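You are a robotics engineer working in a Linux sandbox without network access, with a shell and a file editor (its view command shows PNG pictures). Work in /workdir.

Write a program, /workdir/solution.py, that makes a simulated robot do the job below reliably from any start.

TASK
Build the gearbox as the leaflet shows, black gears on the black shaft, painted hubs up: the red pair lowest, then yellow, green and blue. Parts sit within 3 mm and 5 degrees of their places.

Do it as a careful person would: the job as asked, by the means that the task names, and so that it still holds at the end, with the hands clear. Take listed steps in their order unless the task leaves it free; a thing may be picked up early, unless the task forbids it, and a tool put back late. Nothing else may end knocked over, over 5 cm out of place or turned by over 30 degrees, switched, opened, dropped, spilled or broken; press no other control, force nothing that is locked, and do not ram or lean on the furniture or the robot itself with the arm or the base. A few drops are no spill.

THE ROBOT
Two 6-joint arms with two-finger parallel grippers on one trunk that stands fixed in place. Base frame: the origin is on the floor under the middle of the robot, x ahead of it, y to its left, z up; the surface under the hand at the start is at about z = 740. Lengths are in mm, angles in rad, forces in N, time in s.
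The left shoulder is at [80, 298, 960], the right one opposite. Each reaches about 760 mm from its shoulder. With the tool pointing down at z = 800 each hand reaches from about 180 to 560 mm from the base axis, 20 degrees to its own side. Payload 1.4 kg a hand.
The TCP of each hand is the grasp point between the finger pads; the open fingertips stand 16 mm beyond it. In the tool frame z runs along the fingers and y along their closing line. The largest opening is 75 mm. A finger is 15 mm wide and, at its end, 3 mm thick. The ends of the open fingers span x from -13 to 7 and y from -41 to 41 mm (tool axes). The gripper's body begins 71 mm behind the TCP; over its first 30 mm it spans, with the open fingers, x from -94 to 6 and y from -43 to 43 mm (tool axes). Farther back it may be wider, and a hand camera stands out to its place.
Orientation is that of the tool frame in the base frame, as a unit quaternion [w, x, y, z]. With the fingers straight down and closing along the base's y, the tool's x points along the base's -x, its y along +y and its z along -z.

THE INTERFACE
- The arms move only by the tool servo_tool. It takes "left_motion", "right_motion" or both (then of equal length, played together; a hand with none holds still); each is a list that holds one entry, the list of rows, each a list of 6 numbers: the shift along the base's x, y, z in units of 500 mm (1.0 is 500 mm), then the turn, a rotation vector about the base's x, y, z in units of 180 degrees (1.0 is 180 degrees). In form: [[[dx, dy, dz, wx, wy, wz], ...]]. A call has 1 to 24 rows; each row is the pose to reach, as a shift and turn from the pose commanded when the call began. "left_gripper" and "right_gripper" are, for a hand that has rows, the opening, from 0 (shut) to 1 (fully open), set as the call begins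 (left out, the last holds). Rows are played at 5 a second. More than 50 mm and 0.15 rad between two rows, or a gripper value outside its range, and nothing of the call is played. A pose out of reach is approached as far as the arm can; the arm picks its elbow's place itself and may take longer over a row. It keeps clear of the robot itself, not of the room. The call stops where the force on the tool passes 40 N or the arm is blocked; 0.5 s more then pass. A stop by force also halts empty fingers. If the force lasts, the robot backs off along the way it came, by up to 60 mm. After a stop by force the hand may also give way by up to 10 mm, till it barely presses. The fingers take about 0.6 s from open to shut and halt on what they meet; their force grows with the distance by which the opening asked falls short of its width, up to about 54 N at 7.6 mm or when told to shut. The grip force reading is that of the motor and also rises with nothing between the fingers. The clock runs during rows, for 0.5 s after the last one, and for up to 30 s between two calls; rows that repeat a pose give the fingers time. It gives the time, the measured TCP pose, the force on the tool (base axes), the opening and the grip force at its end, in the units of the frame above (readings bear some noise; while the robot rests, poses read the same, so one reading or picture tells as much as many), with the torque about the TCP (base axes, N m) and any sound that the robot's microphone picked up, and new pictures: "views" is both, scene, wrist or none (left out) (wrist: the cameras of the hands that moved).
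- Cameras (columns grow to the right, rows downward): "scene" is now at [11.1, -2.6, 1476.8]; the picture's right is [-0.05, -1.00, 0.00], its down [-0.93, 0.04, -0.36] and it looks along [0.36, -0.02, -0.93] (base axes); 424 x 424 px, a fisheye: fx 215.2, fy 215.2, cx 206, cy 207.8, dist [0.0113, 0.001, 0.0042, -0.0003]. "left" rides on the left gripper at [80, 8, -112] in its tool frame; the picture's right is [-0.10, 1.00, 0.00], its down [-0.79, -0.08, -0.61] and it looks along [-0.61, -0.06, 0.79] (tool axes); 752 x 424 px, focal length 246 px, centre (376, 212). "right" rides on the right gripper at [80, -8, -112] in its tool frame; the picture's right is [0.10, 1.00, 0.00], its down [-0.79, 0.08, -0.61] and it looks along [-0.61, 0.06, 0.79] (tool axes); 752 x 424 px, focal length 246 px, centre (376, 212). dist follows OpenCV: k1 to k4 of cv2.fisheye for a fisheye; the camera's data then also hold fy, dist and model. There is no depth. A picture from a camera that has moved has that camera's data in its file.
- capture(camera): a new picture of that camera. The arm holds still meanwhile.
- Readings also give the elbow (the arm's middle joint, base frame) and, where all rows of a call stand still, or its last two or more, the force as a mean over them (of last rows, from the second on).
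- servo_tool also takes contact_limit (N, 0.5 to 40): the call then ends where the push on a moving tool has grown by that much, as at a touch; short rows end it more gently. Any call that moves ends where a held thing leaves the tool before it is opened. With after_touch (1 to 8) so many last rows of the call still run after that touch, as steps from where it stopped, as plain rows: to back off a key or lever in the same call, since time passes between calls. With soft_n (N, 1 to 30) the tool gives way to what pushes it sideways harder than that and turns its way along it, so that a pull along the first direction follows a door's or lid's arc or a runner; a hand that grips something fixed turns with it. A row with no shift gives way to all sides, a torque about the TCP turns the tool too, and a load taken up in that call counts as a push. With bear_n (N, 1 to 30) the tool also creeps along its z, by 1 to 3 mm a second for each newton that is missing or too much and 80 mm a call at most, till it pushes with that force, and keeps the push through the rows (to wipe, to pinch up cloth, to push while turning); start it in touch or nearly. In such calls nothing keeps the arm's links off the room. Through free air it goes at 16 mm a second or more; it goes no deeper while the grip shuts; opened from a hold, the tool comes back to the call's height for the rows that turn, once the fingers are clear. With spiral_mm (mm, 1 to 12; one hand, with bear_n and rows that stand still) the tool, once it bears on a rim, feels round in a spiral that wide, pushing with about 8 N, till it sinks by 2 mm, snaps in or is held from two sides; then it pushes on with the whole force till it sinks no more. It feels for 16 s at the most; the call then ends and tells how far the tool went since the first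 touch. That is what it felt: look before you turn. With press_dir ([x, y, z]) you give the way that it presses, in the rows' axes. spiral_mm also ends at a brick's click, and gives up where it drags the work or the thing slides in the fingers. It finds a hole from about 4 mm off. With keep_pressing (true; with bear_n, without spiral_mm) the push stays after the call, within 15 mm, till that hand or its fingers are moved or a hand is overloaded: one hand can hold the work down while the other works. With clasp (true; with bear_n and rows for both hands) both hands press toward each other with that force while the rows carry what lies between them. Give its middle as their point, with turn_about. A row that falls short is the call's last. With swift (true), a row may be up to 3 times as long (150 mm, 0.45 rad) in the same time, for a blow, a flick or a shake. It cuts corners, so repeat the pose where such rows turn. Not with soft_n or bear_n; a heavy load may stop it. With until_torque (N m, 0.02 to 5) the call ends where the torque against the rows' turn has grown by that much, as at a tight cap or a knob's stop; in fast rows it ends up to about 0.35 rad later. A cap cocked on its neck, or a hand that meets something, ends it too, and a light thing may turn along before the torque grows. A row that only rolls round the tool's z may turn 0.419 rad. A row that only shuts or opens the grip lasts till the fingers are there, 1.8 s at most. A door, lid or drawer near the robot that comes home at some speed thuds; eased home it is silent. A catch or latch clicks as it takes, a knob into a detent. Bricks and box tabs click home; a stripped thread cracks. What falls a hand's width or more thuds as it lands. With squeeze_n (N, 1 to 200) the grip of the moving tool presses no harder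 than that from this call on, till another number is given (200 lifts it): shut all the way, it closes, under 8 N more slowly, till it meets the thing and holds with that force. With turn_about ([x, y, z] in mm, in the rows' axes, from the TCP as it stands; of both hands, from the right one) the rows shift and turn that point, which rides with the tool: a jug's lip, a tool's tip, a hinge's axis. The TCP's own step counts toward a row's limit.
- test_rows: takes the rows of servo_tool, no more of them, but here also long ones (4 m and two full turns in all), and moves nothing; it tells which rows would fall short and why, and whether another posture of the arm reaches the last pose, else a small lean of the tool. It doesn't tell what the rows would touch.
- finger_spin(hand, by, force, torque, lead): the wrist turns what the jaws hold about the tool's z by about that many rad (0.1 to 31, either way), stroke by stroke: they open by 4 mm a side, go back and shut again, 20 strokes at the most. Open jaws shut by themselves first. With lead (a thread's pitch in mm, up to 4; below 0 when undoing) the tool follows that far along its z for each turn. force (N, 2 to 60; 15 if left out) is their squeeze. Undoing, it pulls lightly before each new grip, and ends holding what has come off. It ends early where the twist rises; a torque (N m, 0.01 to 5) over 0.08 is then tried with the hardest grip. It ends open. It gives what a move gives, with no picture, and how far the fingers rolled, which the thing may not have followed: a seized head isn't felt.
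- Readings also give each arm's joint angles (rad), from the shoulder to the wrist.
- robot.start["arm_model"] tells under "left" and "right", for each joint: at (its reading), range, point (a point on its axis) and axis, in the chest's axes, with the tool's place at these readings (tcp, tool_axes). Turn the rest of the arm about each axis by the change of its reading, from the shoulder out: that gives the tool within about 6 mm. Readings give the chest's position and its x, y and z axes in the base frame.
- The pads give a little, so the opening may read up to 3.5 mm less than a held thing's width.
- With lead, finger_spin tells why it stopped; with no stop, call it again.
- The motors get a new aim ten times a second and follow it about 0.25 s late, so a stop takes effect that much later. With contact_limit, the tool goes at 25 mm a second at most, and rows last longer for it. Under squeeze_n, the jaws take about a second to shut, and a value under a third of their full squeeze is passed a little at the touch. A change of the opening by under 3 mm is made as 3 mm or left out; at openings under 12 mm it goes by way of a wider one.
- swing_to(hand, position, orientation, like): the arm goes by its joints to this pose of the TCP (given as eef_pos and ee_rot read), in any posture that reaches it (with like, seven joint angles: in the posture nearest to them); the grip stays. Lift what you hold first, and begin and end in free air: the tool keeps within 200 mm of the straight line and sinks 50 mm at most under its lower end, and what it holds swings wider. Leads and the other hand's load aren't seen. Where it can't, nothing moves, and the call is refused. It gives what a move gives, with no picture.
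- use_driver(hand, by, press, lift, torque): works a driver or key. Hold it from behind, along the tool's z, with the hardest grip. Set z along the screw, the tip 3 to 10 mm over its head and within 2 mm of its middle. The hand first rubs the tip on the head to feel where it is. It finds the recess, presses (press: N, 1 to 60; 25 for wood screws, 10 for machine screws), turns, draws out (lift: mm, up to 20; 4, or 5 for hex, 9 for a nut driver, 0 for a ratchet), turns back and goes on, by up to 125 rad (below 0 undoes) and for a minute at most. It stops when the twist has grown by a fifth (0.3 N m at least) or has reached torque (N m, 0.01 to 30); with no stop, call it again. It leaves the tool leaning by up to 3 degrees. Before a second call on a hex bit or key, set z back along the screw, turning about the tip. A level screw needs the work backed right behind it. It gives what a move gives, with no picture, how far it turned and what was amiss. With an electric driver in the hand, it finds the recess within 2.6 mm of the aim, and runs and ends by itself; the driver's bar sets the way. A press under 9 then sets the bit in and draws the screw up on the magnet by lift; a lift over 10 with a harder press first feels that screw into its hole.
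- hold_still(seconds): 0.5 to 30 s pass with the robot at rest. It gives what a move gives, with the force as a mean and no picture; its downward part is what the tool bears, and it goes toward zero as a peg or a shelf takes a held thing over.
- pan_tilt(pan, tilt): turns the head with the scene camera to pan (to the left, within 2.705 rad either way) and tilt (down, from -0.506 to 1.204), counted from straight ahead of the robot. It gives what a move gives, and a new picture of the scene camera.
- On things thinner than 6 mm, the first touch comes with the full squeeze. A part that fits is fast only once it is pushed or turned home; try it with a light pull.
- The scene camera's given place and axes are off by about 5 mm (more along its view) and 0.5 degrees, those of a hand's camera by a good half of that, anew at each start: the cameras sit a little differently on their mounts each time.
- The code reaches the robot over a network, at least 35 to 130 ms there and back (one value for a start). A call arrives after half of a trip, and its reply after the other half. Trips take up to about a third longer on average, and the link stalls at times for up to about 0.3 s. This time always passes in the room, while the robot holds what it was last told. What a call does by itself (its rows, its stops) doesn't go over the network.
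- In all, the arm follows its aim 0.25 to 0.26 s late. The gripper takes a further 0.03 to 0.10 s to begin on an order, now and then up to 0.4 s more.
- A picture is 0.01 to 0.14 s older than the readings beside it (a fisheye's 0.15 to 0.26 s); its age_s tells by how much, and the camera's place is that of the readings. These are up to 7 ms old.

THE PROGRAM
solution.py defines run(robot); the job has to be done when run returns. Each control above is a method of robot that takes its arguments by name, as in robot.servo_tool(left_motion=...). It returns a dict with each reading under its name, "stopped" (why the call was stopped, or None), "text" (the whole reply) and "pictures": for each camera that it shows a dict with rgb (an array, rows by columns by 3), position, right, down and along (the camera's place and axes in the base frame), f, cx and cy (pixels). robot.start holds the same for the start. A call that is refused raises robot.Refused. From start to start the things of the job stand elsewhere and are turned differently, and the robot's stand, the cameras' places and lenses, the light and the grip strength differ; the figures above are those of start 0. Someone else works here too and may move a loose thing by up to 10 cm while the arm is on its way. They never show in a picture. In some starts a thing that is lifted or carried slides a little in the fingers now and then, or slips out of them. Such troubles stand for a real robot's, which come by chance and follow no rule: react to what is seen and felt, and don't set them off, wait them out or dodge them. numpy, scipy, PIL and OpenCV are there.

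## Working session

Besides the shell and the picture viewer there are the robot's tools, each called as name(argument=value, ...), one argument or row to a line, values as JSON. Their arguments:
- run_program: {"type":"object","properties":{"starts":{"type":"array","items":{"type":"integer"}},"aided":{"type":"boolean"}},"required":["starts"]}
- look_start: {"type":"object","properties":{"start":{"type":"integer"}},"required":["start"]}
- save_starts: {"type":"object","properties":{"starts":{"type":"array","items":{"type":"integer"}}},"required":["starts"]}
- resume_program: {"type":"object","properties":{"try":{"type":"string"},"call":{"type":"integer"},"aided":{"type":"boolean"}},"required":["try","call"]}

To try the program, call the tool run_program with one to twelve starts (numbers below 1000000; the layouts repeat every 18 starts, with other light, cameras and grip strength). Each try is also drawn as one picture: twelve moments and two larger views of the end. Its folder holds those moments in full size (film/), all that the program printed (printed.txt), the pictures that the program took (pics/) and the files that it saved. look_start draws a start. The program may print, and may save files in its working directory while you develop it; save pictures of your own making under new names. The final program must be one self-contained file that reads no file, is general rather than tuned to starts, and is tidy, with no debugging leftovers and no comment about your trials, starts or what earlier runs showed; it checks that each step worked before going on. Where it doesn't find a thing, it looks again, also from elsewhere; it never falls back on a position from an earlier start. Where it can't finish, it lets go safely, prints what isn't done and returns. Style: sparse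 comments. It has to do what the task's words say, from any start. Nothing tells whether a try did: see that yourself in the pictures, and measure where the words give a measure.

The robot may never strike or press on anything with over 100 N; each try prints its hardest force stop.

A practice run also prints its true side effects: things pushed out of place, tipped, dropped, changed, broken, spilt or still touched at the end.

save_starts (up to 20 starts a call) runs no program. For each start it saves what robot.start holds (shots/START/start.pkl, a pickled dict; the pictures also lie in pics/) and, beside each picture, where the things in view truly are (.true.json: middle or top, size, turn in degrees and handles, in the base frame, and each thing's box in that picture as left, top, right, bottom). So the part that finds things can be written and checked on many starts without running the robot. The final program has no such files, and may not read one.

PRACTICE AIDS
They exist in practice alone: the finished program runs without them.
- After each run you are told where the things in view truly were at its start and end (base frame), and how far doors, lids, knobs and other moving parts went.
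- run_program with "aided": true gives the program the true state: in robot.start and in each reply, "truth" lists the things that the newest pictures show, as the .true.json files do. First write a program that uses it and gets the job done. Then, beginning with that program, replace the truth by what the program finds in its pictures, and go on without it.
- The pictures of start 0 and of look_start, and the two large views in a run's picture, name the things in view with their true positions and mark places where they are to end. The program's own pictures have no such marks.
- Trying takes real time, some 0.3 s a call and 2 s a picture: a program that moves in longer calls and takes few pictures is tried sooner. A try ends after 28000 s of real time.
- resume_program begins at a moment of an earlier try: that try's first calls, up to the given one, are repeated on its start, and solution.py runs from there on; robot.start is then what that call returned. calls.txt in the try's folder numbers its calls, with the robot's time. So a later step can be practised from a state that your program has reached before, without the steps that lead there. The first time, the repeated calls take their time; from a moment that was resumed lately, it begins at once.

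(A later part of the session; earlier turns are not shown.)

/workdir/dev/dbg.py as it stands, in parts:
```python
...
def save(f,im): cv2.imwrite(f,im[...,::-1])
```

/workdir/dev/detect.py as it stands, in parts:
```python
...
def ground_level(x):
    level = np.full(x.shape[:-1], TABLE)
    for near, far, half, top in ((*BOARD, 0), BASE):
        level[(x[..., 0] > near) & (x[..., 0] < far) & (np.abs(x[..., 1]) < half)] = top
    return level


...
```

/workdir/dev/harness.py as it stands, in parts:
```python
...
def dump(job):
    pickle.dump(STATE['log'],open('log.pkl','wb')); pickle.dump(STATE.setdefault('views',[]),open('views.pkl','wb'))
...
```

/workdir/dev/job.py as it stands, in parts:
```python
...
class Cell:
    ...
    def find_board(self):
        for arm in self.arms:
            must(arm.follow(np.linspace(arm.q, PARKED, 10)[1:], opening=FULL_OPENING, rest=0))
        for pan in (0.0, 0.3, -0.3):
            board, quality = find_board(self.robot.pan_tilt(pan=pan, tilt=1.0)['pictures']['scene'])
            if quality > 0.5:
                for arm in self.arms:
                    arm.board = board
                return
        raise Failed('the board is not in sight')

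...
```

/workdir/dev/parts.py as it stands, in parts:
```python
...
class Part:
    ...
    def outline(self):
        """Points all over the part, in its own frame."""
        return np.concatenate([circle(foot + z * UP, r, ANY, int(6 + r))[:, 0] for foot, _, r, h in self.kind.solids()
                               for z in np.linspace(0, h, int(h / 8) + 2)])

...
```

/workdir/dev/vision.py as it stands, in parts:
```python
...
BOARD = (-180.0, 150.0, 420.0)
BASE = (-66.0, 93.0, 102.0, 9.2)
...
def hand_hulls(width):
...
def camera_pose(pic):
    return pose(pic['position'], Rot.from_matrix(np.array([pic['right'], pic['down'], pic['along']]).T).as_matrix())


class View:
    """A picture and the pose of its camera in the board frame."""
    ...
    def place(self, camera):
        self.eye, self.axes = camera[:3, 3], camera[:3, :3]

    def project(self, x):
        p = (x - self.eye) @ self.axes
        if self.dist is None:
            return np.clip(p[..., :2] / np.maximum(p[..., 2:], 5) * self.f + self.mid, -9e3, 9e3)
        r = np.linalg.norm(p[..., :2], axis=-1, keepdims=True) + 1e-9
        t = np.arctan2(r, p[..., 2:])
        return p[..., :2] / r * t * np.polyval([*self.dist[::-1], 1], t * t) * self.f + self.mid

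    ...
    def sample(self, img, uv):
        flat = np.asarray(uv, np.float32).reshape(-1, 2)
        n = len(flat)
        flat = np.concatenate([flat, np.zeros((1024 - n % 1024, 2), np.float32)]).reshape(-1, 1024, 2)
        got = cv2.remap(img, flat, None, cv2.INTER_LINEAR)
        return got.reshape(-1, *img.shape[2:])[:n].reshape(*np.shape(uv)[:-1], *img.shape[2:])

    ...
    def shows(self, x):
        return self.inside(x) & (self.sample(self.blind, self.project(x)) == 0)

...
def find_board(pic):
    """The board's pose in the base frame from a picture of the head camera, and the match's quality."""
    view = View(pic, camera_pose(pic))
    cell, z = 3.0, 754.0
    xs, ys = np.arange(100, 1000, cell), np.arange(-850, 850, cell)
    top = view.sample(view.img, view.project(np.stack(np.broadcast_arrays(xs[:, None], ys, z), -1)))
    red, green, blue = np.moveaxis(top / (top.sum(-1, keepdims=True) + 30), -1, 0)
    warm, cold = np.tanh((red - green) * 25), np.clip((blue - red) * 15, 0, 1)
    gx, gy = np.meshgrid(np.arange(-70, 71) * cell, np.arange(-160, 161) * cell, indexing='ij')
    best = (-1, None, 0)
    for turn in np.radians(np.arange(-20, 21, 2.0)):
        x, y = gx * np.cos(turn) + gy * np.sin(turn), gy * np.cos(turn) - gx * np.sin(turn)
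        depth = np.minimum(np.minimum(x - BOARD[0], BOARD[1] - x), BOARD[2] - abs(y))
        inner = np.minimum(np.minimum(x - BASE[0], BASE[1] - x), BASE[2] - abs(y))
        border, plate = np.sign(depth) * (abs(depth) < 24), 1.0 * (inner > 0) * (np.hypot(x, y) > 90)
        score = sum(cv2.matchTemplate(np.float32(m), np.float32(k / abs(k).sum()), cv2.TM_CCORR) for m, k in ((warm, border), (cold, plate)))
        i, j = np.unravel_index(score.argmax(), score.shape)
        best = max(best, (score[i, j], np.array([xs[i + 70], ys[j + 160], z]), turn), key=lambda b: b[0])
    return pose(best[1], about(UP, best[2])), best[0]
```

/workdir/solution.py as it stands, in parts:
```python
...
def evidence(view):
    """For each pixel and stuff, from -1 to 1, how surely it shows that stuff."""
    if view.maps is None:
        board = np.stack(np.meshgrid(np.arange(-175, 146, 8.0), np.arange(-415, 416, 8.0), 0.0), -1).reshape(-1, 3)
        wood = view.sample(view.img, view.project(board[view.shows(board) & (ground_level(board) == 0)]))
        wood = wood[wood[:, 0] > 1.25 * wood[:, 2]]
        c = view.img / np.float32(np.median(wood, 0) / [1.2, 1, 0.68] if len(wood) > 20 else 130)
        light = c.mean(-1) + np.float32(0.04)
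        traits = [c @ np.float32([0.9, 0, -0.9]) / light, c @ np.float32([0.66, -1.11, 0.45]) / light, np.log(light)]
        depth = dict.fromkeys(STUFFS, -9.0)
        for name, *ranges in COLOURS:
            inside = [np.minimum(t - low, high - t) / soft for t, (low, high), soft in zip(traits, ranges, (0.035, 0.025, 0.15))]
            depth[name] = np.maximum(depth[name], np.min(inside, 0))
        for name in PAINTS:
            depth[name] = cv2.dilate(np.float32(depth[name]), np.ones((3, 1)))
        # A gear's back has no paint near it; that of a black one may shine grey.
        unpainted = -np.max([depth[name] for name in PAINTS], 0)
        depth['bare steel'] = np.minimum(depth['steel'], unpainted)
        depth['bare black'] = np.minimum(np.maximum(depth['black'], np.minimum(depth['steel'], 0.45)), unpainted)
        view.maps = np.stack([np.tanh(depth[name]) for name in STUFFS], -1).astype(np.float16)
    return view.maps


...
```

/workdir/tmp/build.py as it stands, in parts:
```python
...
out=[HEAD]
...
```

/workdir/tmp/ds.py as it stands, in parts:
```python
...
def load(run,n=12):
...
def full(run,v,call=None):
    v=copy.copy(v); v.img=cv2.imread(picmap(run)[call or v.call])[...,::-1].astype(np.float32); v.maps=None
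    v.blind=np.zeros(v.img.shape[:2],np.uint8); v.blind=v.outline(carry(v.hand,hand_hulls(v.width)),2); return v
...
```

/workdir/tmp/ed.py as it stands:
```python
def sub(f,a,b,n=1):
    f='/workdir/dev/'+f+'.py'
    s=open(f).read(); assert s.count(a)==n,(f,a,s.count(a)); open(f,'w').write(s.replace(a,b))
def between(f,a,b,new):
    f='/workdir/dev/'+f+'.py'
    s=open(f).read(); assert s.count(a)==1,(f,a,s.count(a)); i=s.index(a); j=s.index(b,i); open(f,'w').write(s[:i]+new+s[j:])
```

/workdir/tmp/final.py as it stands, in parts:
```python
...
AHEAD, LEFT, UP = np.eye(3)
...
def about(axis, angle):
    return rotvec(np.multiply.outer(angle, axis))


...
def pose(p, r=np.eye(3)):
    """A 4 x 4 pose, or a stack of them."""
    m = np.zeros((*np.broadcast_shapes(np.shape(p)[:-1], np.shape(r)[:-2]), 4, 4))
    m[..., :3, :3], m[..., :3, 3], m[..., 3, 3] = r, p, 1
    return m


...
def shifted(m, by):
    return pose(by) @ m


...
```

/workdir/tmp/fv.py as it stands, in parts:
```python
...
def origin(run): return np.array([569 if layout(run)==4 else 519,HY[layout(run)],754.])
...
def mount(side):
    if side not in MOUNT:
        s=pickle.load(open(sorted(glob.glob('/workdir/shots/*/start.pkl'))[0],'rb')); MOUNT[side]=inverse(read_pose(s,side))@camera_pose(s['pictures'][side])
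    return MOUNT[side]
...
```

save_starts(
  starts=[5080,5081,5082,5083,5084,5085,5086,5087,5088,5089,5090,5091,5092,5093,5094,5095,5096,5097,5098,5099],
)

```text
shots/5080: start.pkl, pics/000_scene.true.json, pics/000_right.true.json, pics/000_left.true.json
shots/5081: start.pkl, pics/000_scene.true.json, pics/000_right.true.json, pics/000_left.true.json
shots/5082: start.pkl, pics/000_scene.true.json, pics/000_right.true.json, pics/000_left.true.json
shots/5083: start.pkl, pics/000_scene.true.json, pics/000_right.true.json, pics/000_left.true.json
shots/5084: start.pkl, pics/000_scene.true.json, pics/000_right.true.json, pics/000_left.true.json
shots/5085: start.pkl, pics/000_scene.true.json, pics/000_right.true.json, pics/000_left.true.json
shots/5086: start.pkl, pics/000_scene.true.json, pics/000_right.true.json, pics/000_left.true.json
shots/5087: start.pkl, pics/000_scene.true.json, pics/000_right.true.json, pics/000_left.true.json
shots/5088: start.pkl, pics/000_scene.true.json, pics/000_right.true.json, pics/000_left.true.json
shots/5089: start.pkl, pics/000_scene.true.json, pics/000_right.true.json, pics/000_left.true.json
shots/5090: start.pkl, pics/000_scene.true.json, pics/000_right.true.json, pics/000_left.true.json
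shots/5091: start.pkl, pics/000_scene.true.json, pics/000_right.true.json, pics/000_left.true.json
shots/5092: start.pkl, pics/000_scene.true.json, pics/000_right.true.json, pics/000_left.true.json
shots/5093: start.pkl, pics/000_scene.true.json, pics/000_right.true.json, pics/000_left.true.json
shots/5094: start.pkl, pics/000_scene.true.json, pics/000_right.true.json, pics/000_left.true.json
shots/5095: start.pkl, pics/000_scene.true.json, pics/000_right.true.json, pics/000_left.true.json
shots/5096: start.pkl, pics/000_scene.true.json, pics/000_right.true.json, pics/000_left.true.json
shots/5097: start.pkl, pics/000_scene.true.json, pics/000_right.true.json, pics/000_left.true.json
shots/5098: start.pkl, pics/000_scene.true.json, pics/000_right.true.json, pics/000_left.true.json
shots/5099: start.pkl, pics/000_scene.true.json, pics/000_right.true.json, pics/000_left.true.json
```

save_starts(
  starts=[5100,5101,5102,5103,5104,5105,5106,5107,5108,5109,5110,5111,5112,5113,5114,5115,5116,5117,5118,5119],
)

```text
shots/5100: start.pkl, pics/000_scene.true.json, pics/000_right.true.json, pics/000_left.true.json
shots/5101: start.pkl, pics/000_scene.true.json, pics/000_right.true.json, pics/000_left.true.json
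shots/5102: start.pkl, pics/000_scene.true.json, pics/000_right.true.json, pics/000_left.true.json
shots/5103: start.pkl, pics/000_scene.true.json, pics/000_right.true.json, pics/000_left.true.json
shots/5104: start.pkl, pics/000_scene.true.json, pics/000_right.true.json, pics/000_left.true.json
shots/5105: start.pkl, pics/000_scene.true.json, pics/000_right.true.json, pics/000_left.true.json
shots/5106: start.pkl, pics/000_scene.true.json, pics/000_right.true.json, pics/000_left.true.json
shots/5107: start.pkl, pics/000_scene.true.json, pics/000_right.true.json, pics/000_left.true.json
shots/5108: start.pkl, pics/000_scene.true.json, pics/000_right.true.json, pics/000_left.true.json
shots/5109: start.pkl, pics/000_scene.true.json, pics/000_right.true.json, pics/000_left.true.json
shots/5110: start.pkl, pics/000_scene.true.json, pics/000_right.true.json, pics/000_left.true.json
shots/5111: start.pkl, pics/000_scene.true.json, pics/000_right.true.json, pics/000_left.true.json
shots/5112: start.pkl, pics/000_scene.true.json, pics/000_right.true.json, pics/000_left.true.json
shots/5113: start.pkl, pics/000_scene.true.json, pics/000_right.true.json, pics/000_left.true.json
shots/5114: start.pkl, pics/000_scene.true.json, pics/000_right.true.json, pics/000_left.true.json
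shots/5115: start.pkl, pics/000_scene.true.json, pics/000_right.true.json, pics/000_left.true.json
shots/5116: start.pkl, pics/000_scene.true.json, pics/000_right.true.json, pics/000_left.true.json
shots/5117: start.pkl, pics/000_scene.true.json, pics/000_right.true.json, pics/000_left.true.json
shots/5118: start.pkl, pics/000_scene.true.json, pics/000_right.true.json, pics/000_left.true.json
shots/5119: start.pkl, pics/000_scene.true.json, pics/000_right.true.json, pics/000_left.true.json
```

save_starts(
  starts=[5120,5121,5122,5123,5124,5125,5126,5127,5128,5129,5130,5131,5132,5133,5134,5135,5136,5137,5138,5139],
)

```text
shots/5120: start.pkl, pics/000_scene.true.json, pics/000_right.true.json, pics/000_left.true.json
shots/5121: start.pkl, pics/000_scene.true.json, pics/000_right.true.json, pics/000_left.true.json
shots/5122: start.pkl, pics/000_scene.true.json, pics/000_right.true.json, pics/000_left.true.json
shots/5123: start.pkl, pics/000_scene.true.json, pics/000_right.true.json, pics/000_left.true.json
shots/5124: start.pkl, pics/000_scene.true.json, pics/000_right.true.json, pics/000_left.true.json
shots/5125: start.pkl, pics/000_scene.true.json, pics/000_right.true.json, pics/000_left.true.json
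shots/5126: start.pkl, pics/000_scene.true.json, pics/000_right.true.json, pics/000_left.true.json
shots/5127: start.pkl, pics/000_scene.true.json, pics/000_right.true.json, pics/000_left.true.json
shots/5128: start.pkl, pics/000_scene.true.json, pics/000_right.true.json, pics/000_left.true.json
shots/5129: start.pkl, pics/000_scene.true.json, pics/000_right.true.json, pics/000_left.true.json
shots/5130: start.pkl, pics/000_scene.true.json, pics/000_right.true.json, pics/000_left.true.json
shots/5131: start.pkl, pics/000_scene.true.json, pics/000_right.true.json, pics/000_left.true.json
shots/5132: start.pkl, pics/000_scene.true.json, pics/000_right.true.json, pics/000_left.true.json
shots/5133: start.pkl, pics/000_scene.true.json, pics/000_right.true.json, pics/000_left.true.json
shots/5134: start.pkl, pics/000_scene.true.json, pics/000_right.true.json, pics/000_left.true.json
shots/5135: start.pkl, pics/000_scene.true.json, pics/000_right.true.json, pics/000_left.true.json
shots/5136: start.pkl, pics/000_scene.true.json, pics/000_right.true.json, pics/000_left.true.json
shots/5137: start.pkl, pics/000_scene.true.json, pics/000_right.true.json, pics/000_left.true.json
shots/5138: start.pkl, pics/000_scene.true.json, pics/000_right.true.json, pics/000_left.true.json
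shots/5139: start.pkl, pics/000_scene.true.json, pics/000_right.true.json, pics/000_left.true.json
```

save_starts(
  starts=[5140,5141,5142,5143,5144,5145,5146,5147,5148,5149,5150,5151,5152,5153,5154,5155,5156,5157,5158,5159],
)

```text
shots/5140: start.pkl, pics/000_scene.true.json, pics/000_right.true.json, pics/000_left.true.json
shots/5141: start.pkl, pics/000_scene.true.json, pics/000_right.true.json, pics/000_left.true.json
shots/5142: start.pkl, pics/000_scene.true.json, pics/000_right.true.json, pics/000_left.true.json
shots/5143: start.pkl, pics/000_scene.true.json, pics/000_right.true.json, pics/000_left.true.json
shots/5144: start.pkl, pics/000_scene.true.json, pics/000_right.true.json, pics/000_left.true.json
shots/5145: start.pkl, pics/000_scene.true.json, pics/000_right.true.json, pics/000_left.true.json
shots/5146: start.pkl, pics/000_scene.true.json, pics/000_right.true.json, pics/000_left.true.json
shots/5147: start.pkl, pics/000_scene.true.json, pics/000_right.true.json, pics/000_left.true.json
shots/5148: start.pkl, pics/000_scene.true.json, pics/000_right.true.json, pics/000_left.true.json
shots/5149: start.pkl, pics/000_scene.true.json, pics/000_right.true.json, pics/000_left.true.json
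shots/5150: start.pkl, pics/000_scene.true.json, pics/000_right.true.json, pics/000_left.true.json
shots/5151: start.pkl, pics/000_scene.true.json, pics/000_right.true.json, pics/000_left.true.json
shots/5152: start.pkl, pics/000_scene.true.json, pics/000_right.true.json, pics/000_left.true.json
shots/5153: start.pkl, pics/000_scene.true.json, pics/000_right.true.json, pics/000_left.true.json
shots/5154: start.pkl, pics/000_scene.true.json, pics/000_right.true.json, pics/000_left.true.json
shots/5155: start.pkl, pics/000_scene.true.json, pics/000_right.true.json, pics/000_left.true.json
shots/5156: start.pkl, pics/000_scene.true.json, pics/000_right.true.json, pics/000_left.true.json
shots/5157: start.pkl, pics/000_scene.true.json, pics/000_right.true.json, pics/000_left.true.json
shots/5158: start.pkl, pics/000_scene.true.json, pics/000_right.true.json, pics/000_left.true.json
shots/5159: start.pkl, pics/000_scene.true.json, pics/000_right.true.json, pics/000_left.true.json
```

```bash
cd /workdir/tmp && cat > fb2.py <<'E'
from fv import *
from multiprocessing import Pool
cv2.setNumThreads(1)
def new_board(pic):
    view = View(pic, camera_pose(pic))
    cell, z = 3.0, 754.0
    xs, ys = np.arange(100, 1000, cell), np.arange(-850, 850, cell)
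    top = np.log(view.sample(view.img, view.project(np.stack(np.broadcast_arrays(xs[:, None], ys, z), -1))) + 10)
    warm, cold = [np.tanh((c - cv2.blur(c, (span, span))) * gain) for c, span, gain in ((top @ [1, -1, 0], 25, 10), (top @ [-1, 0, 1], 101, 4))]
    gx, gy = np.meshgrid(np.arange(-70, 71) * cell, np.arange(-160, 161) * cell, indexing='ij')
    best = (-1, None, 0)
    for turn in np.radians(np.arange(-20, 21, 2.0)):
        x, y = gx * np.cos(turn) + gy * np.sin(turn), gy * np.cos(turn) - gx * np.sin(turn)
        depth = np.minimum(np.minimum(x - BOARD[0], BOARD[1] - x), BOARD[2] - abs(y))
        inner = np.minimum(np.minimum(x - BASE[0], BASE[1] - x), BASE[2] - abs(y))
        border, plate = np.sign(depth) * (abs(depth) < 24), 1.0 * (inner > 0) * (np.hypot(x, y) > 90)
        score = sum(cv2.matchTemplate(np.float32(m), np.float32(k / abs(k).sum()), cv2.TM_CCORR) for m, k in ((warm, border), (cold, plate)))
        i, j = np.unravel_index(score.argmax(), score.shape)
        if score[i,j]>best[0]:
            s2=score.copy(); s2[max(i-12,0):i+13,max(j-20,0):j+21]=-1; second=s2.max()
        best = max(best, (score[i, j], np.array([xs[i + 70], ys[j + 160], z]), turn), key=lambda b: b[0])
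    return pose(best[1], about(UP, best[2])), best[0], second
def one(a):
    s,f=a
    j=json.load(open(f[:-3]+'json')); j['rgb']=cv2.imread(f)[...,::-1]; o=origin('start%d'%s)
    m,q=find_board(j); m2,q2,sec=new_board(j)
    return s,f,q,m[:3,3]-o,q2,sec,m2[:3,3]-o,np.degrees(np.arctan2(m2[1,0],m2[0,0])),np.degrees(np.arctan2(m[1,0],m[0,0]))
if __name__=='__main__':
    seen={}
    for d in sorted(glob.glob('/workdir/runs/*_start*')):
        f=d+'/pics/003_scene.png'
        if os.path.exists(f): seen[int(d.split('start')[1].split('_')[0])]=f
    A=list(seen.items()); B=[(int(d.split('/')[-1]),d+'/pics/000_scene.png') for d in glob.glob('/workdir/shots/*')]
    for jobs in (A,B):
        R=Pool(2).map(one,jobs)
        print('old: lowest',sorted((round(r[2],2),r[0]) for r in R)[:8],'err',np.abs([r[3] for r in R]).max(0),'turn',np.abs([r[8] for r in R]).max())
        print('new: lowest',sorted((round(r[4],2),r[0]) for r in R)[:8],'err',np.abs([r[6] for r in R]).max(0),'turn',np.abs([r[7] for r in R]).max(), 'second',max(r[5] for r in R),'least gap',min(r[4]-r[5] for r in R))
        print('mean',np.mean([r[6] for r in R],0),np.std([r[6] for r in R],0),np.mean([r[3] for r in R],0),np.std([r[3] for r in R],0))
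E
time python3 fb2.py
```

```text
old: lowest [(np.float32(0.34), 61005), (np.float32(0.74), 88888), (np.float32(0.76), 108), (np.float32(0.85), 35790), (np.float32(0.93), 34), (np.float32(0.96), 66), (np.float32(1.0), 48122), (np.float32(1.02), 606060)] err [22. 17.  0.] turn 0.0
new: lowest [(np.float32(1.19), 48122), (np.float32(1.23), 108), (np.float32(1.23), 88888), (np.float32(1.24), 119), (np.float32(1.24), 987654), (np.float32(1.26), 22), (np.float32(1.26), 34), (np.float32(1.26), 58)] err [19. 20.  0.] turn 0.0 second 0.7499071 least gap 0.6134052
mean [2.11 1.16 0.  ] [6.36 6.43 0.  ] [4.73 0.97 0.  ] [6.79 6.05 0.  ]
old: lowest [(np.float32(0.31), 61005), (np.float32(0.55), 5072), (np.float32(0.61), 5066), (np.float32(0.66), 5144), (np.float32(0.7), 5023), (np.float32(0.72), 5003), (np.float32(0.75), 5137), (np.float32(0.78), 5061)] err [22. 14.  0.] turn 2.0
new: lowest [(np.float32(0.62), 5072), (np.float32(0.96), 5003), (np.float32(1.0), 5144), (np.float32(1.02), 5113), (np.float32(1.05), 5137), (np.float32(1.06), 5023), (np.float32(1.09), 5090), (np.float32(1.09), 5117)] err [19. 13.  0.] turn 0.0 second 0.8394344 least gap 0.13605976
mean [ 0.08 -0.42  0.  ] [7.12 5.56 0.  ] [ 1.9  -0.52  0.  ] [7.82 5.56 0.  ]
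real	1m11.176s
user	2m11.557s
sys	0m3.083s
```

```bash
cd /workdir/tmp && cat > ext.py <<'E'
from fv import *
def stats(f):
    j=json.load(open(f[:-3]+'json')); im=cv2.imread(f)[...,::-1].astype(np.float32)
    r,g,b=np.moveaxis(im,-1,0)
    m=(r>1.3*b)&(r>1.08*g)&(g>1.1*b)&(r>90)
    wood=np.median(im[m],0) if m.sum()>500 else np.full(3,np.nan)
    grey=im.mean(-1); lap=np.abs(cv2.Laplacian(grey,cv2.CV_32F))
    flat=cv2.erode(m.astype(np.uint8),np.ones((7,7)))>0
    noise=np.median(lap[flat]) if flat.sum()>200 else np.nan
    g1=cv2.GaussianBlur(grey,(0,0),.6); g2=cv2.GaussianBlur(grey,(0,0),2.0)
    def top(x): return np.percentile(np.hypot(cv2.Sobel(x,cv2.CV_32F,1,0),cv2.Sobel(x,cv2.CV_32F,0,1)),99.5)
    return np.r_[wood[1],np.log(wood[0]/wood[2]),np.log(wood[1]**2/wood[0]/wood[2]),noise,top(g1)/top(g2),(im.max(-1)>250).mean(),j['f']]
S={}
for d in glob.glob('/workdir/shots/*')+glob.glob('/workdir/runs/03[5-9]_*'):
    s=int(d.split('/')[-1].split('start')[-1]); tag=('r' if 'runs' in d else 's')
    for side in ('left','right'):
        S[(tag,s,side)]=stats(f'{d}/pics/000_{side}.png')
names='bright warm green noise sharp sat f'.split()
for k,n in enumerate(names):
    for tag in 'sr':
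        L=sorted((v[k],s,side[0]) for (t,s,side),v in S.items() if t==tag and not np.isnan(v[k]))
        print(n,tag,' '.join('%.2f:%d%s'%x for x in L[:4]),'...',' '.join('%.2f:%d%s'%x for x in L[-4:]))
pickle.dump(S,open('ext.pkl','wb'))
E
python3 ext.py; cd ..; python3 -c "
from PIL import Image
ims=[Image.open(f'shots/{n}/pics/000_scene.png').convert('RGB') for n in (5072,5003,5144,5066)]
W=Image.new('RGB',(424*4,424))
for i,m in enumerate(ims): W.paste(m,(424*i,0))
W.save('tmp/a.png')
"
```

```text
bright s 103.00:5123l 103.00:5143l 105.00:16l 106.00:5120l ... 191.00:5084r 191.00:5100r 194.00:5028r 200.00:5141r
bright r 97.00:718281r 99.00:143l 105.00:109r 107.00:139r ... 174.00:138l 175.00:555551r 175.00:777216r 176.00:555551l
warm s 0.33:5108r 0.34:5141l 0.34:5121r 0.35:5015l ... 0.63:5040l 0.64:61005l 0.65:5119l 0.67:13l
warm r 0.33:111l 0.35:2021r 0.39:143l 0.41:314159r ... 0.63:35790l 0.64:14567l 0.64:61005l 0.69:139r
green s 0.04:5143l 0.05:15r 0.05:5142l 0.06:9r ... 0.21:61005l 0.21:61005r 0.22:13l 0.23:5115l
green r 0.00:118r 0.06:143l 0.06:111l 0.08:139r ... 0.21:125l 0.21:61005l 0.21:61005r 0.23:122l
noise s 1.67:2r 1.67:5006l 1.67:5020l 1.67:5108l ... 6.00:5045l 6.00:5102r 6.33:5159r 6.33:5141r
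noise r 1.67:113r 1.67:2021l 1.67:1003l 1.67:111r ... 5.33:399999l 5.67:115l 5.67:423456r 6.00:110r
sharp s 1.63:5010l 1.63:5033l 1.64:5024l 1.66:5108l ... 2.48:5139r 2.51:5149r 2.52:5096r 2.55:3l
sharp r 1.62:122r 1.63:119r 1.64:314159r 1.68:111r ... 2.47:640021l 2.49:423456r 2.49:640021r 2.54:143l
sat s 0.00:1l 0.00:5l 0.00:6l 0.00:7l ... 0.04:5061r 0.05:17r 0.06:5100r 0.10:5028r
sat r 0.00:109l 0.00:109r 0.00:110l 0.00:111r ... 0.04:143r 0.04:138l 0.04:399999r 0.04:512340r
f s 246.30:0l 246.30:0r 246.30:1l 246.30:1r ... 246.30:5159l 246.30:5159r 246.30:61005l 246.30:61005r
f r 246.30:108l 246.30:108r 246.30:109l 246.30:109r ... 246.30:901234l 246.30:901234r 246.30:987654l 246.30:987654r
```

View /workdir/tmp/a.png

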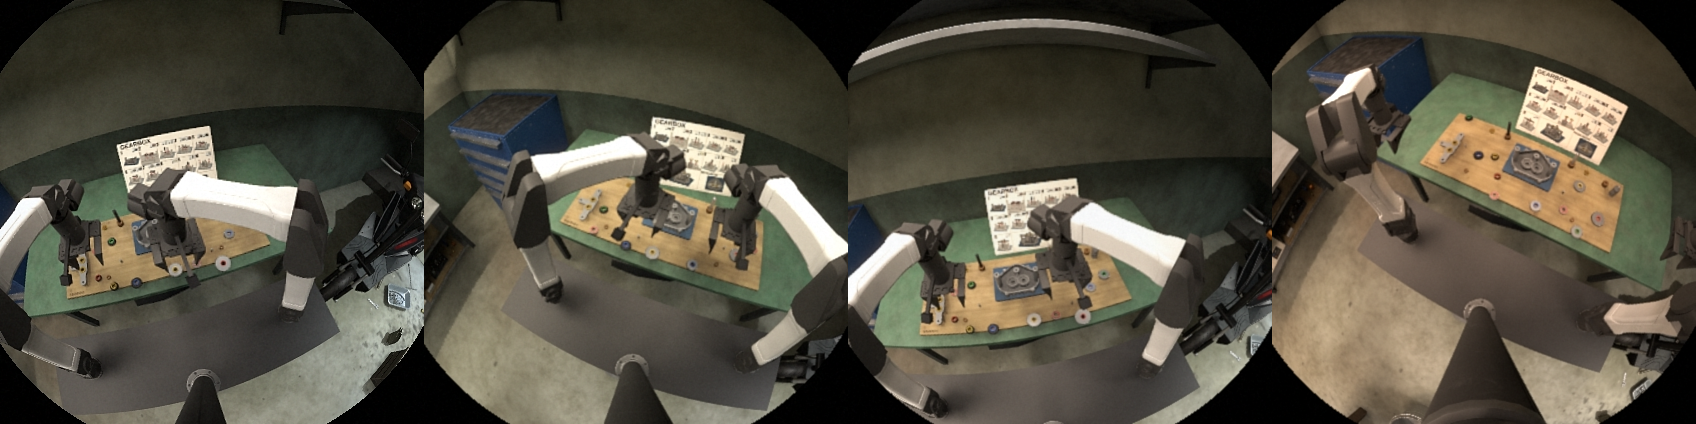

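```bash
cd /workdir/tmp && python3 - <<'E'
from ed import *
sub('vision','''    top = view.sample(view.img, view.project(np.stack(np.broadcast_arrays(xs[:, None], ys, z), -1)))
    red, green, blue = np.moveaxis(top / (top.sum(-1, keepdims=True) + 30), -1, 0)
    warm, cold = np.tanh((red - green) * 25), np.clip((blue - red) * 15, 0, 1)
''','''    top = np.log(view.sample(view.img, view.project(np.stack(np.broadcast_arrays(xs[:, None], ys, z), -1))) + 10)
    # Hues count against their surroundings, so that the colour of the light drops out.
    warm, cold = [np.tanh(gain * (hue - cv2.blur(hue, (span, span)))) for hue, span, gain in ((top @ [1, -1, 0], 25, 10), (top @ [-1, 0, 1], 101, 4))]
''')
sub('job','if quality > 0.5:\n                for arm','if quality > 0.85:\n                for arm')
E
cat > wood.py <<'E'
from fv import *
R=[]
for d in glob.glob('/workdir/shots/*'):
    s=int(d.split('/')[-1])
    for side in ('left','right'):
        f=f'{d}/pics/000_{side}.png'
        j=json.load(open(f[:-3]+'json')); j['rgb']=cv2.imread(f)[...,::-1]
        v=View(j,mount(side)); v.blind=v.outline(hand_hulls(75),5); v.place(shifted(camera_pose(j),-origin('start%d'%s)))
        board = np.stack(np.meshgrid(np.arange(-145, 116, 8.0), np.arange(-385, 386, 8.0), 0.0), -1).reshape(-1, 3)
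        wood = v.sample(v.img, v.project(board[v.shows(board) & (ground_level(board) == 0)]))
        if len(wood)>300:
            m=np.median(wood,0); R.append((m[0]/m[2],m[1],(wood[:,0]>1.25*wood[:,2]).mean(),(wood[:,0]>250).mean(),s,side[0]))
print(len(R))
for k in range(4):
    R.sort(key=lambda r:r[k]); print(k,' '.join('%.2f:%d%s'%(r[k],r[4],r[5]) for r in R[:6]),'...',' '.join('%.2f:%d%s'%(r[k],r[4],r[5]) for r in R[-6:]))
E
python3 wood.py
```

```text
356
0 1.23:5103r 1.33:5055r 1.35:5108r 1.36:5121r 1.37:5094r 1.39:5106l ... 1.89:5040l 1.91:5123l 1.93:5120r 1.93:5135l 1.94:5122l 2.00:5124r
1 104.07:5010r 107.25:5142r 108.57:5085r 109.35:6l 109.77:5072r 110.03:5139l ... 188.80:17r 188.98:5159r 189.94:5084r 195.34:5141r 196.58:5100r 210.81:5028r
2 0.56:5103r 0.56:5017l 0.59:5125l 0.61:5071l 0.62:5143l 0.65:5107l ... 0.95:5r 0.95:5060l 0.95:5009r 0.96:5023l 0.96:5135l 0.98:5124r
3 0.00:5103r 0.00:5017l 0.00:5125l 0.00:5071l 0.00:5143l 0.00:5107l ... 0.06:5159r 0.08:1r 0.10:5084r 0.23:17r 0.36:5100r 0.57:5028r
```

```bash
cd /workdir; python3 -c "
from PIL import Image
L=['5103/pics/000_right','5055/pics/000_right','5108/pics/000_right','5028/pics/000_right','5100/pics/000_right','5124/pics/000_right']
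W=Image.new('RGB',(600*3,338*2))
for i,n in enumerate(L): W.paste(Image.open(f'shots/{n}.png').convert('RGB').rotate(180).resize((600,338)),(600*(i%3),338*(i//3)))
W.save('tmp/a.png')
"; cat dev/job.py | sed -n 1,132p
```

```text
import numpy as np
from kin import *
from vision import *
from arm import *
from parts import *
from detect import *
from plan import *
from harness import STATE  # DBG

SHAFT_FOOT, BEARING_FOOT, DRUM_FOOT, DOWEL_FOOT = 14.0, 24.0, 14.3, 81.0
BEARING_TOP = BEARING_FOOT + BEARING.height
# Parts that come in holders; each is taken to be there only if it shows there.
HOLDERS = [(MAIN_SHAFT, pose([HOLDER_X, HOLDER_Y, 0])), (OUTPUT_SHAFT, pose([HOLDER_X, -HOLDER_Y, 0])), (WASHER, pose([HOLDER_X, PEG_Y, 8])),
           (WASHER, pose([HOLDER_X, -PEG_Y, 8])), (PLATE, pose([-60, 330, 9], about(UP, np.pi / 2)))]
PARKED = np.array([-0.55, 0.1, 1.75, 1.35, 1.57, 0.0])
# The direction, in the tool frame, of the strip that a hand's camera sees below the fingers.
SIGHT = unit([-0.28, 0, 0.96])
LOOKOUTS = [(-140, 120, -0.3), (-140, 350, 0.3), (80, 360, -0.3), (80, 150, 0.35)]


class Step:
    """One part's place: where its foot ends, at what height it engages, and how far it may slide down by itself."""

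    def __init__(self, kind, x, y, z, entry, slide=0.0, onto=None):
        self.kind, self.at, self.depth, self.slide, self.onto = kind, pose([x, y, z]), entry - z, slide, onto
        self.part = None

    def places(self):
        """The poses at which the part may be let go, and their costs."""
        lifts = np.array([h for h in (0, 2, 4, 7, 12, 20, 30, 42) if h <= self.slide], float)
        return shifted(self.at @ self.kind.spins, lifts[:, None, None] * UP).reshape(-1, 4, 4), np.repeat(0.03 * lifts, len(self.kind.spins))


def leaflet_steps():
    steps = [Step(BEARING, 0, s * SEAT_Y, BEARING_FOOT, SEAT_TOP, 2.5) for s in (1, -1)]
    shafts = [Step(kind, 0, s * SEAT_Y, SHAFT_FOOT, BEARING_TOP) for kind, s in ((MAIN_SHAFT, 1), (OUTPUT_SHAFT, -1))]
    steps += shafts
    for level, pair in enumerate([*zip(BLACK_GEARS, SILVER_GEARS), (WASHER, WASHER)]):
        z = BEARING_TOP + 13 * level
        for kind, shaft_step in zip(pair, shafts):
            top = SHAFT_FOOT + shaft_step.kind.height
            steps.append(Step(kind, *shaft_step.at[:2, 3], z, top, max(top - z - 16, 6), shaft_step))
    steps.append(Step(DRUM, BOSS_X, 0, DRUM_FOOT, BOSS_TOP))
    steps += [Step(DOWEL, 0, s * PILLAR_Y, DOWEL_FOOT, PILLAR_TOP, 2) for s in (1, -1)]
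    return steps + [Step(PLATE, 0, 0, PILLAR_TOP, SHAFT_FOOT + MAIN_SHAFT.height)]


class Failed(Exception):
    """A move did not work; the job looks again and retries."""


def must(stopped):
    if stopped:
        raise Failed(stopped.split(';')[0])


class Cell:
    """The arms, what is known to lie around them, and safe ways to move and look."""

    def __init__(self, robot):
        self.robot = robot
        self.arms = [Arm(robot, name, robot.start) for name in SIDE]
        self.parts, self.leaflet = [], pose([165, -55, TABLE])
        self.held, self.holder, self.in_hand = None, None, np.eye(4)

    def solids(self, but=None):
        return fixture_solids() + [s for part in self.parts if part is not but for s in part.solids()]

    def around(self, but):
        return np.concatenate([fixture_posts(), *[part.posts() for part in self.parts if part is not but]]), self.leaflet

    def finder(self, views, but=None):
        hulls = [hull for part in self.parts if part is not but for hull in part_hulls(part)]
        return Finder(views, [*fixture_hulls(), leaflet_hull(self.leaflet), *hulls], self.solids(but))

    def look(self, arm):
        if arm.name not in arm.reply.get('pictures', {}):
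            arm.grip(None, 1, views='wrist')
        if self.held:
            self.held.at = self.holder.hand() @ self.in_hand
        view = arm.make_view(arm.reply['pictures'][arm.name], self.solids())
        keep_view(view)  # DBG
        return view

    def carried_points(self, arm):
        points = hand_points(arm.width)
        return np.r_[points, carry(self.in_hand, self.held.outline())] if self.held and arm is self.holder else points

    def slack(self):
        """The further room to leave under a held part that can slide far down in the fingers."""
        return 12 if self.held and self.held.kind.tall else 0

    def aloft(self, arm, hand):
        """The pose above this one at which the hand and its load clear everything."""
        low = carry(hand, self.carried_points(arm))[:, 2].min()
        return arm.within_reach(shifted(hand, UP * max(SAFE_HEIGHT + self.slack() - low, 0)))

    def rise(self, arm):
        above = self.aloft(arm, arm.hand())
        if above[2, 3] > arm.hand()[2, 3] + 4:
            must(arm.line(above, rest=0))

    def sweep(self, arm, q, **options):
        path, points = np.linspace(arm.q, q, 25)[1:], self.carried_points(arm)
        for _ in range(40):
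            x = carry(arm.hand(path), points)
            low = (x[..., 2].min(1) < SAFE_HEIGHT + self.slack() - 6) | (ground_gap(x, self.leaflet).min(1) < 20)
            if not low[:-1].any():
                break
            path[:-1, 1] -= 0.01 * low[:-1]
        must(arm.follow(path, step=36, **options))

    def park(self, arm):
        if np.abs(arm.q - PARKED).max() > 0.1:
            self.rise(arm)
            self.sweep(arm, PARKED, rest=0)

    def swing(self, arm, hand, **options):
        """Rises clear of everything and goes by the joints to a pose that is clear too."""
        self.park(self.arms[arm is self.arms[0]])
        self.rise(arm)
        arm.anchor()
        self.sweep(arm, arm.joints(hand), **options)

    def travel(self, arm, hand, **options):
        above = self.aloft(arm, hand)
        if above[2, 3] < hand[2, 3] + 4:
            self.swing(arm, above, **options)
        else:
            self.swing(arm, above, rest=0)
            must(arm.line(arm.within_reach(hand), **options))
```

View /workdir/tmp/a.png

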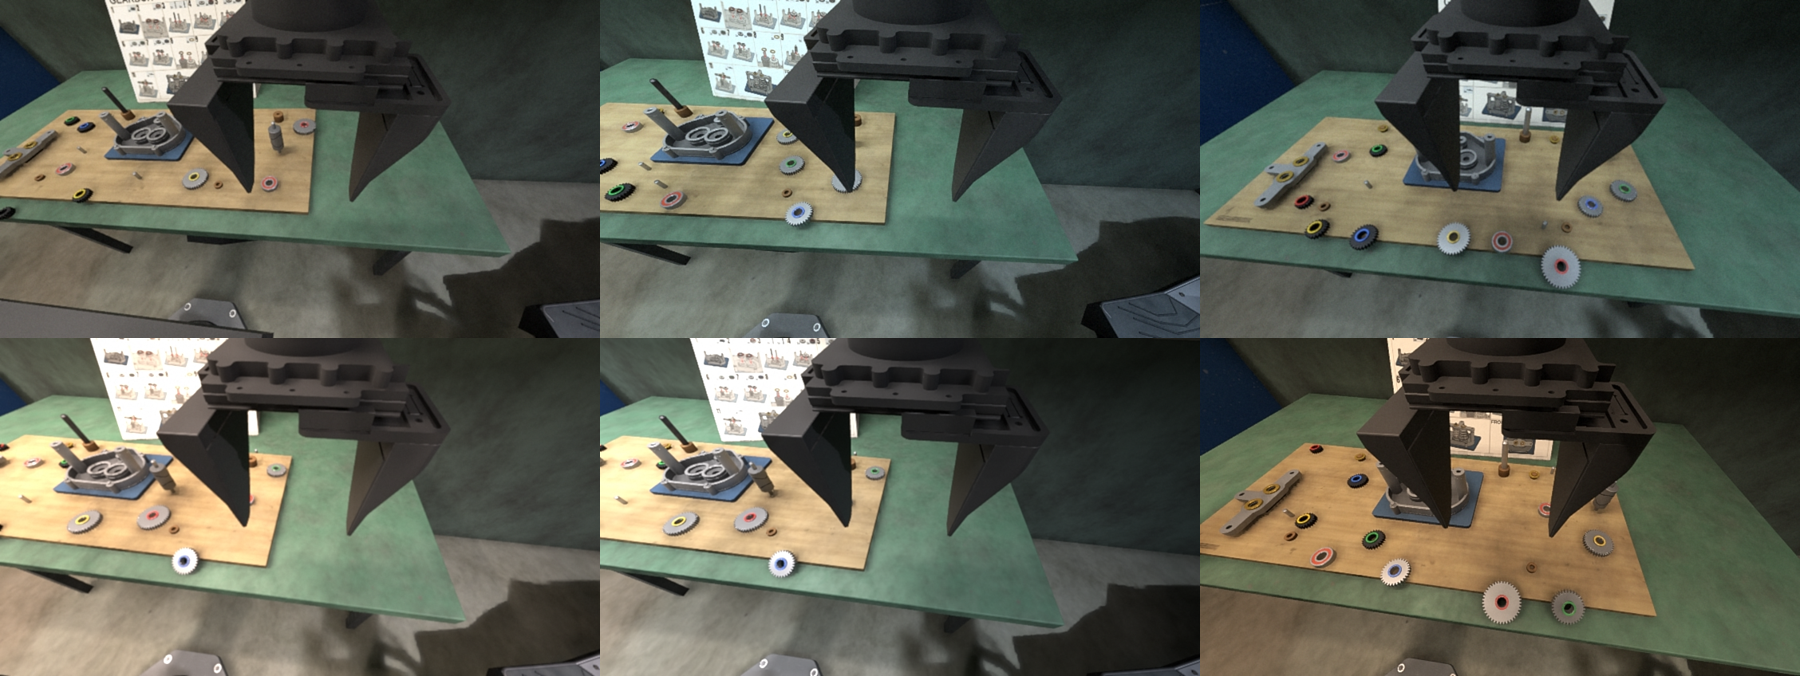

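```bash
cd /workdir/tmp && python3 - <<'E'
from ed import *
sub('detect','''        wood = wood[wood[:, 0] > 1.25 * wood[:, 2]]
        c = view.img / np.float32(np.median(wood, 0) / [1.2, 1, 0.68] if len(wood) > 20 else 130)
''','''        warmth = wood[:, 0] / (wood[:, 2] + 1)
        white = np.median(wood[warmth >= 0.8 * np.percentile(warmth, 75)], 0) / [1.2, 1, 0.68] if len(wood) > 30 else 130
        c = view.img / np.float32(np.maximum(white, 1))
''')
E
cd /workdir && cp solution.py tmp/final_v3.py && python3 tmp/build.py && cd tmp && python3 fv.py 039_start2021 2>&1 | tail -40
```

```text
unused local __init__ free
unused local __init__ free
unused local explain free
unused local explain free
1827 lines; longest 150
[np.float64(0.95), np.float64(0.86), np.float64(0.79), np.float64(0.92), np.float64(0.83), np.float64(0.83), np.float64(0.9), np.float64(0.84), np.float64(0.79), np.float64(0.79), np.float64(0.78), np.float64(0.8)] 7.02092981338501
[0] holder black shaft 0.37 0.44 [ 1.15 -0.39 -0.53] 0.04
[0] holder silver shaft 0.86 0.85 [ 0.44 -0.39 0.04] 0.12
[0] holder thrust washer 0.70 0.71 [-0.37 -0.09 -0.09] 0.10
[0] holder thrust washer 0.80 0.81 [ 0.06 -0.46 -0.2 ] 0.02
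[0] holder end plate 1.06 1.06 [-0.03 -0.02 -0.19] 0.11
[0] found silver gear with the red hub 1.03 [-177.12 -156.15 6.52] 0.02
[0] found ball bearing 1.13 [ -3.02 -348.16 5.08] 0.09
[0] found ball bearing 1.06 [-56.01 174.32 5.27] 0.06
[0] found shift drum 0.95 [ 7.03 -222.29 45.01] 0.09
[0] found black gear with the blue hub 0.83 [-176.07 140.13 6.46] 0.03
[0] found silver gear with the yellow hub 0.75 [-149.25 -317.55 6.3 ] 0.02
[0] found black gear with the green hub 0.68 [ 14.94 168.05 7.46] 3.73
[0] found silver gear with the green hub 0.58 [ 125.13 -382.23 6.43] 0.01
[0] found black gear with the red hub 0.68 [ 64.66 179.98 6.46] 0.07
[0] found black gear with the yellow hub 0.55 [-188.57 62.09 1.19] 39.85
[0] found silver gear with the blue hub 0.74 [-185.82 -33.54 3.97] 34.55
[0] found dowel pin 0.81 [122.12 -15.14 10.76] 0.01
[0] found dowel pin 0.65 [-128.92 271.83 11.07] 0.02
26.901073217391968
```

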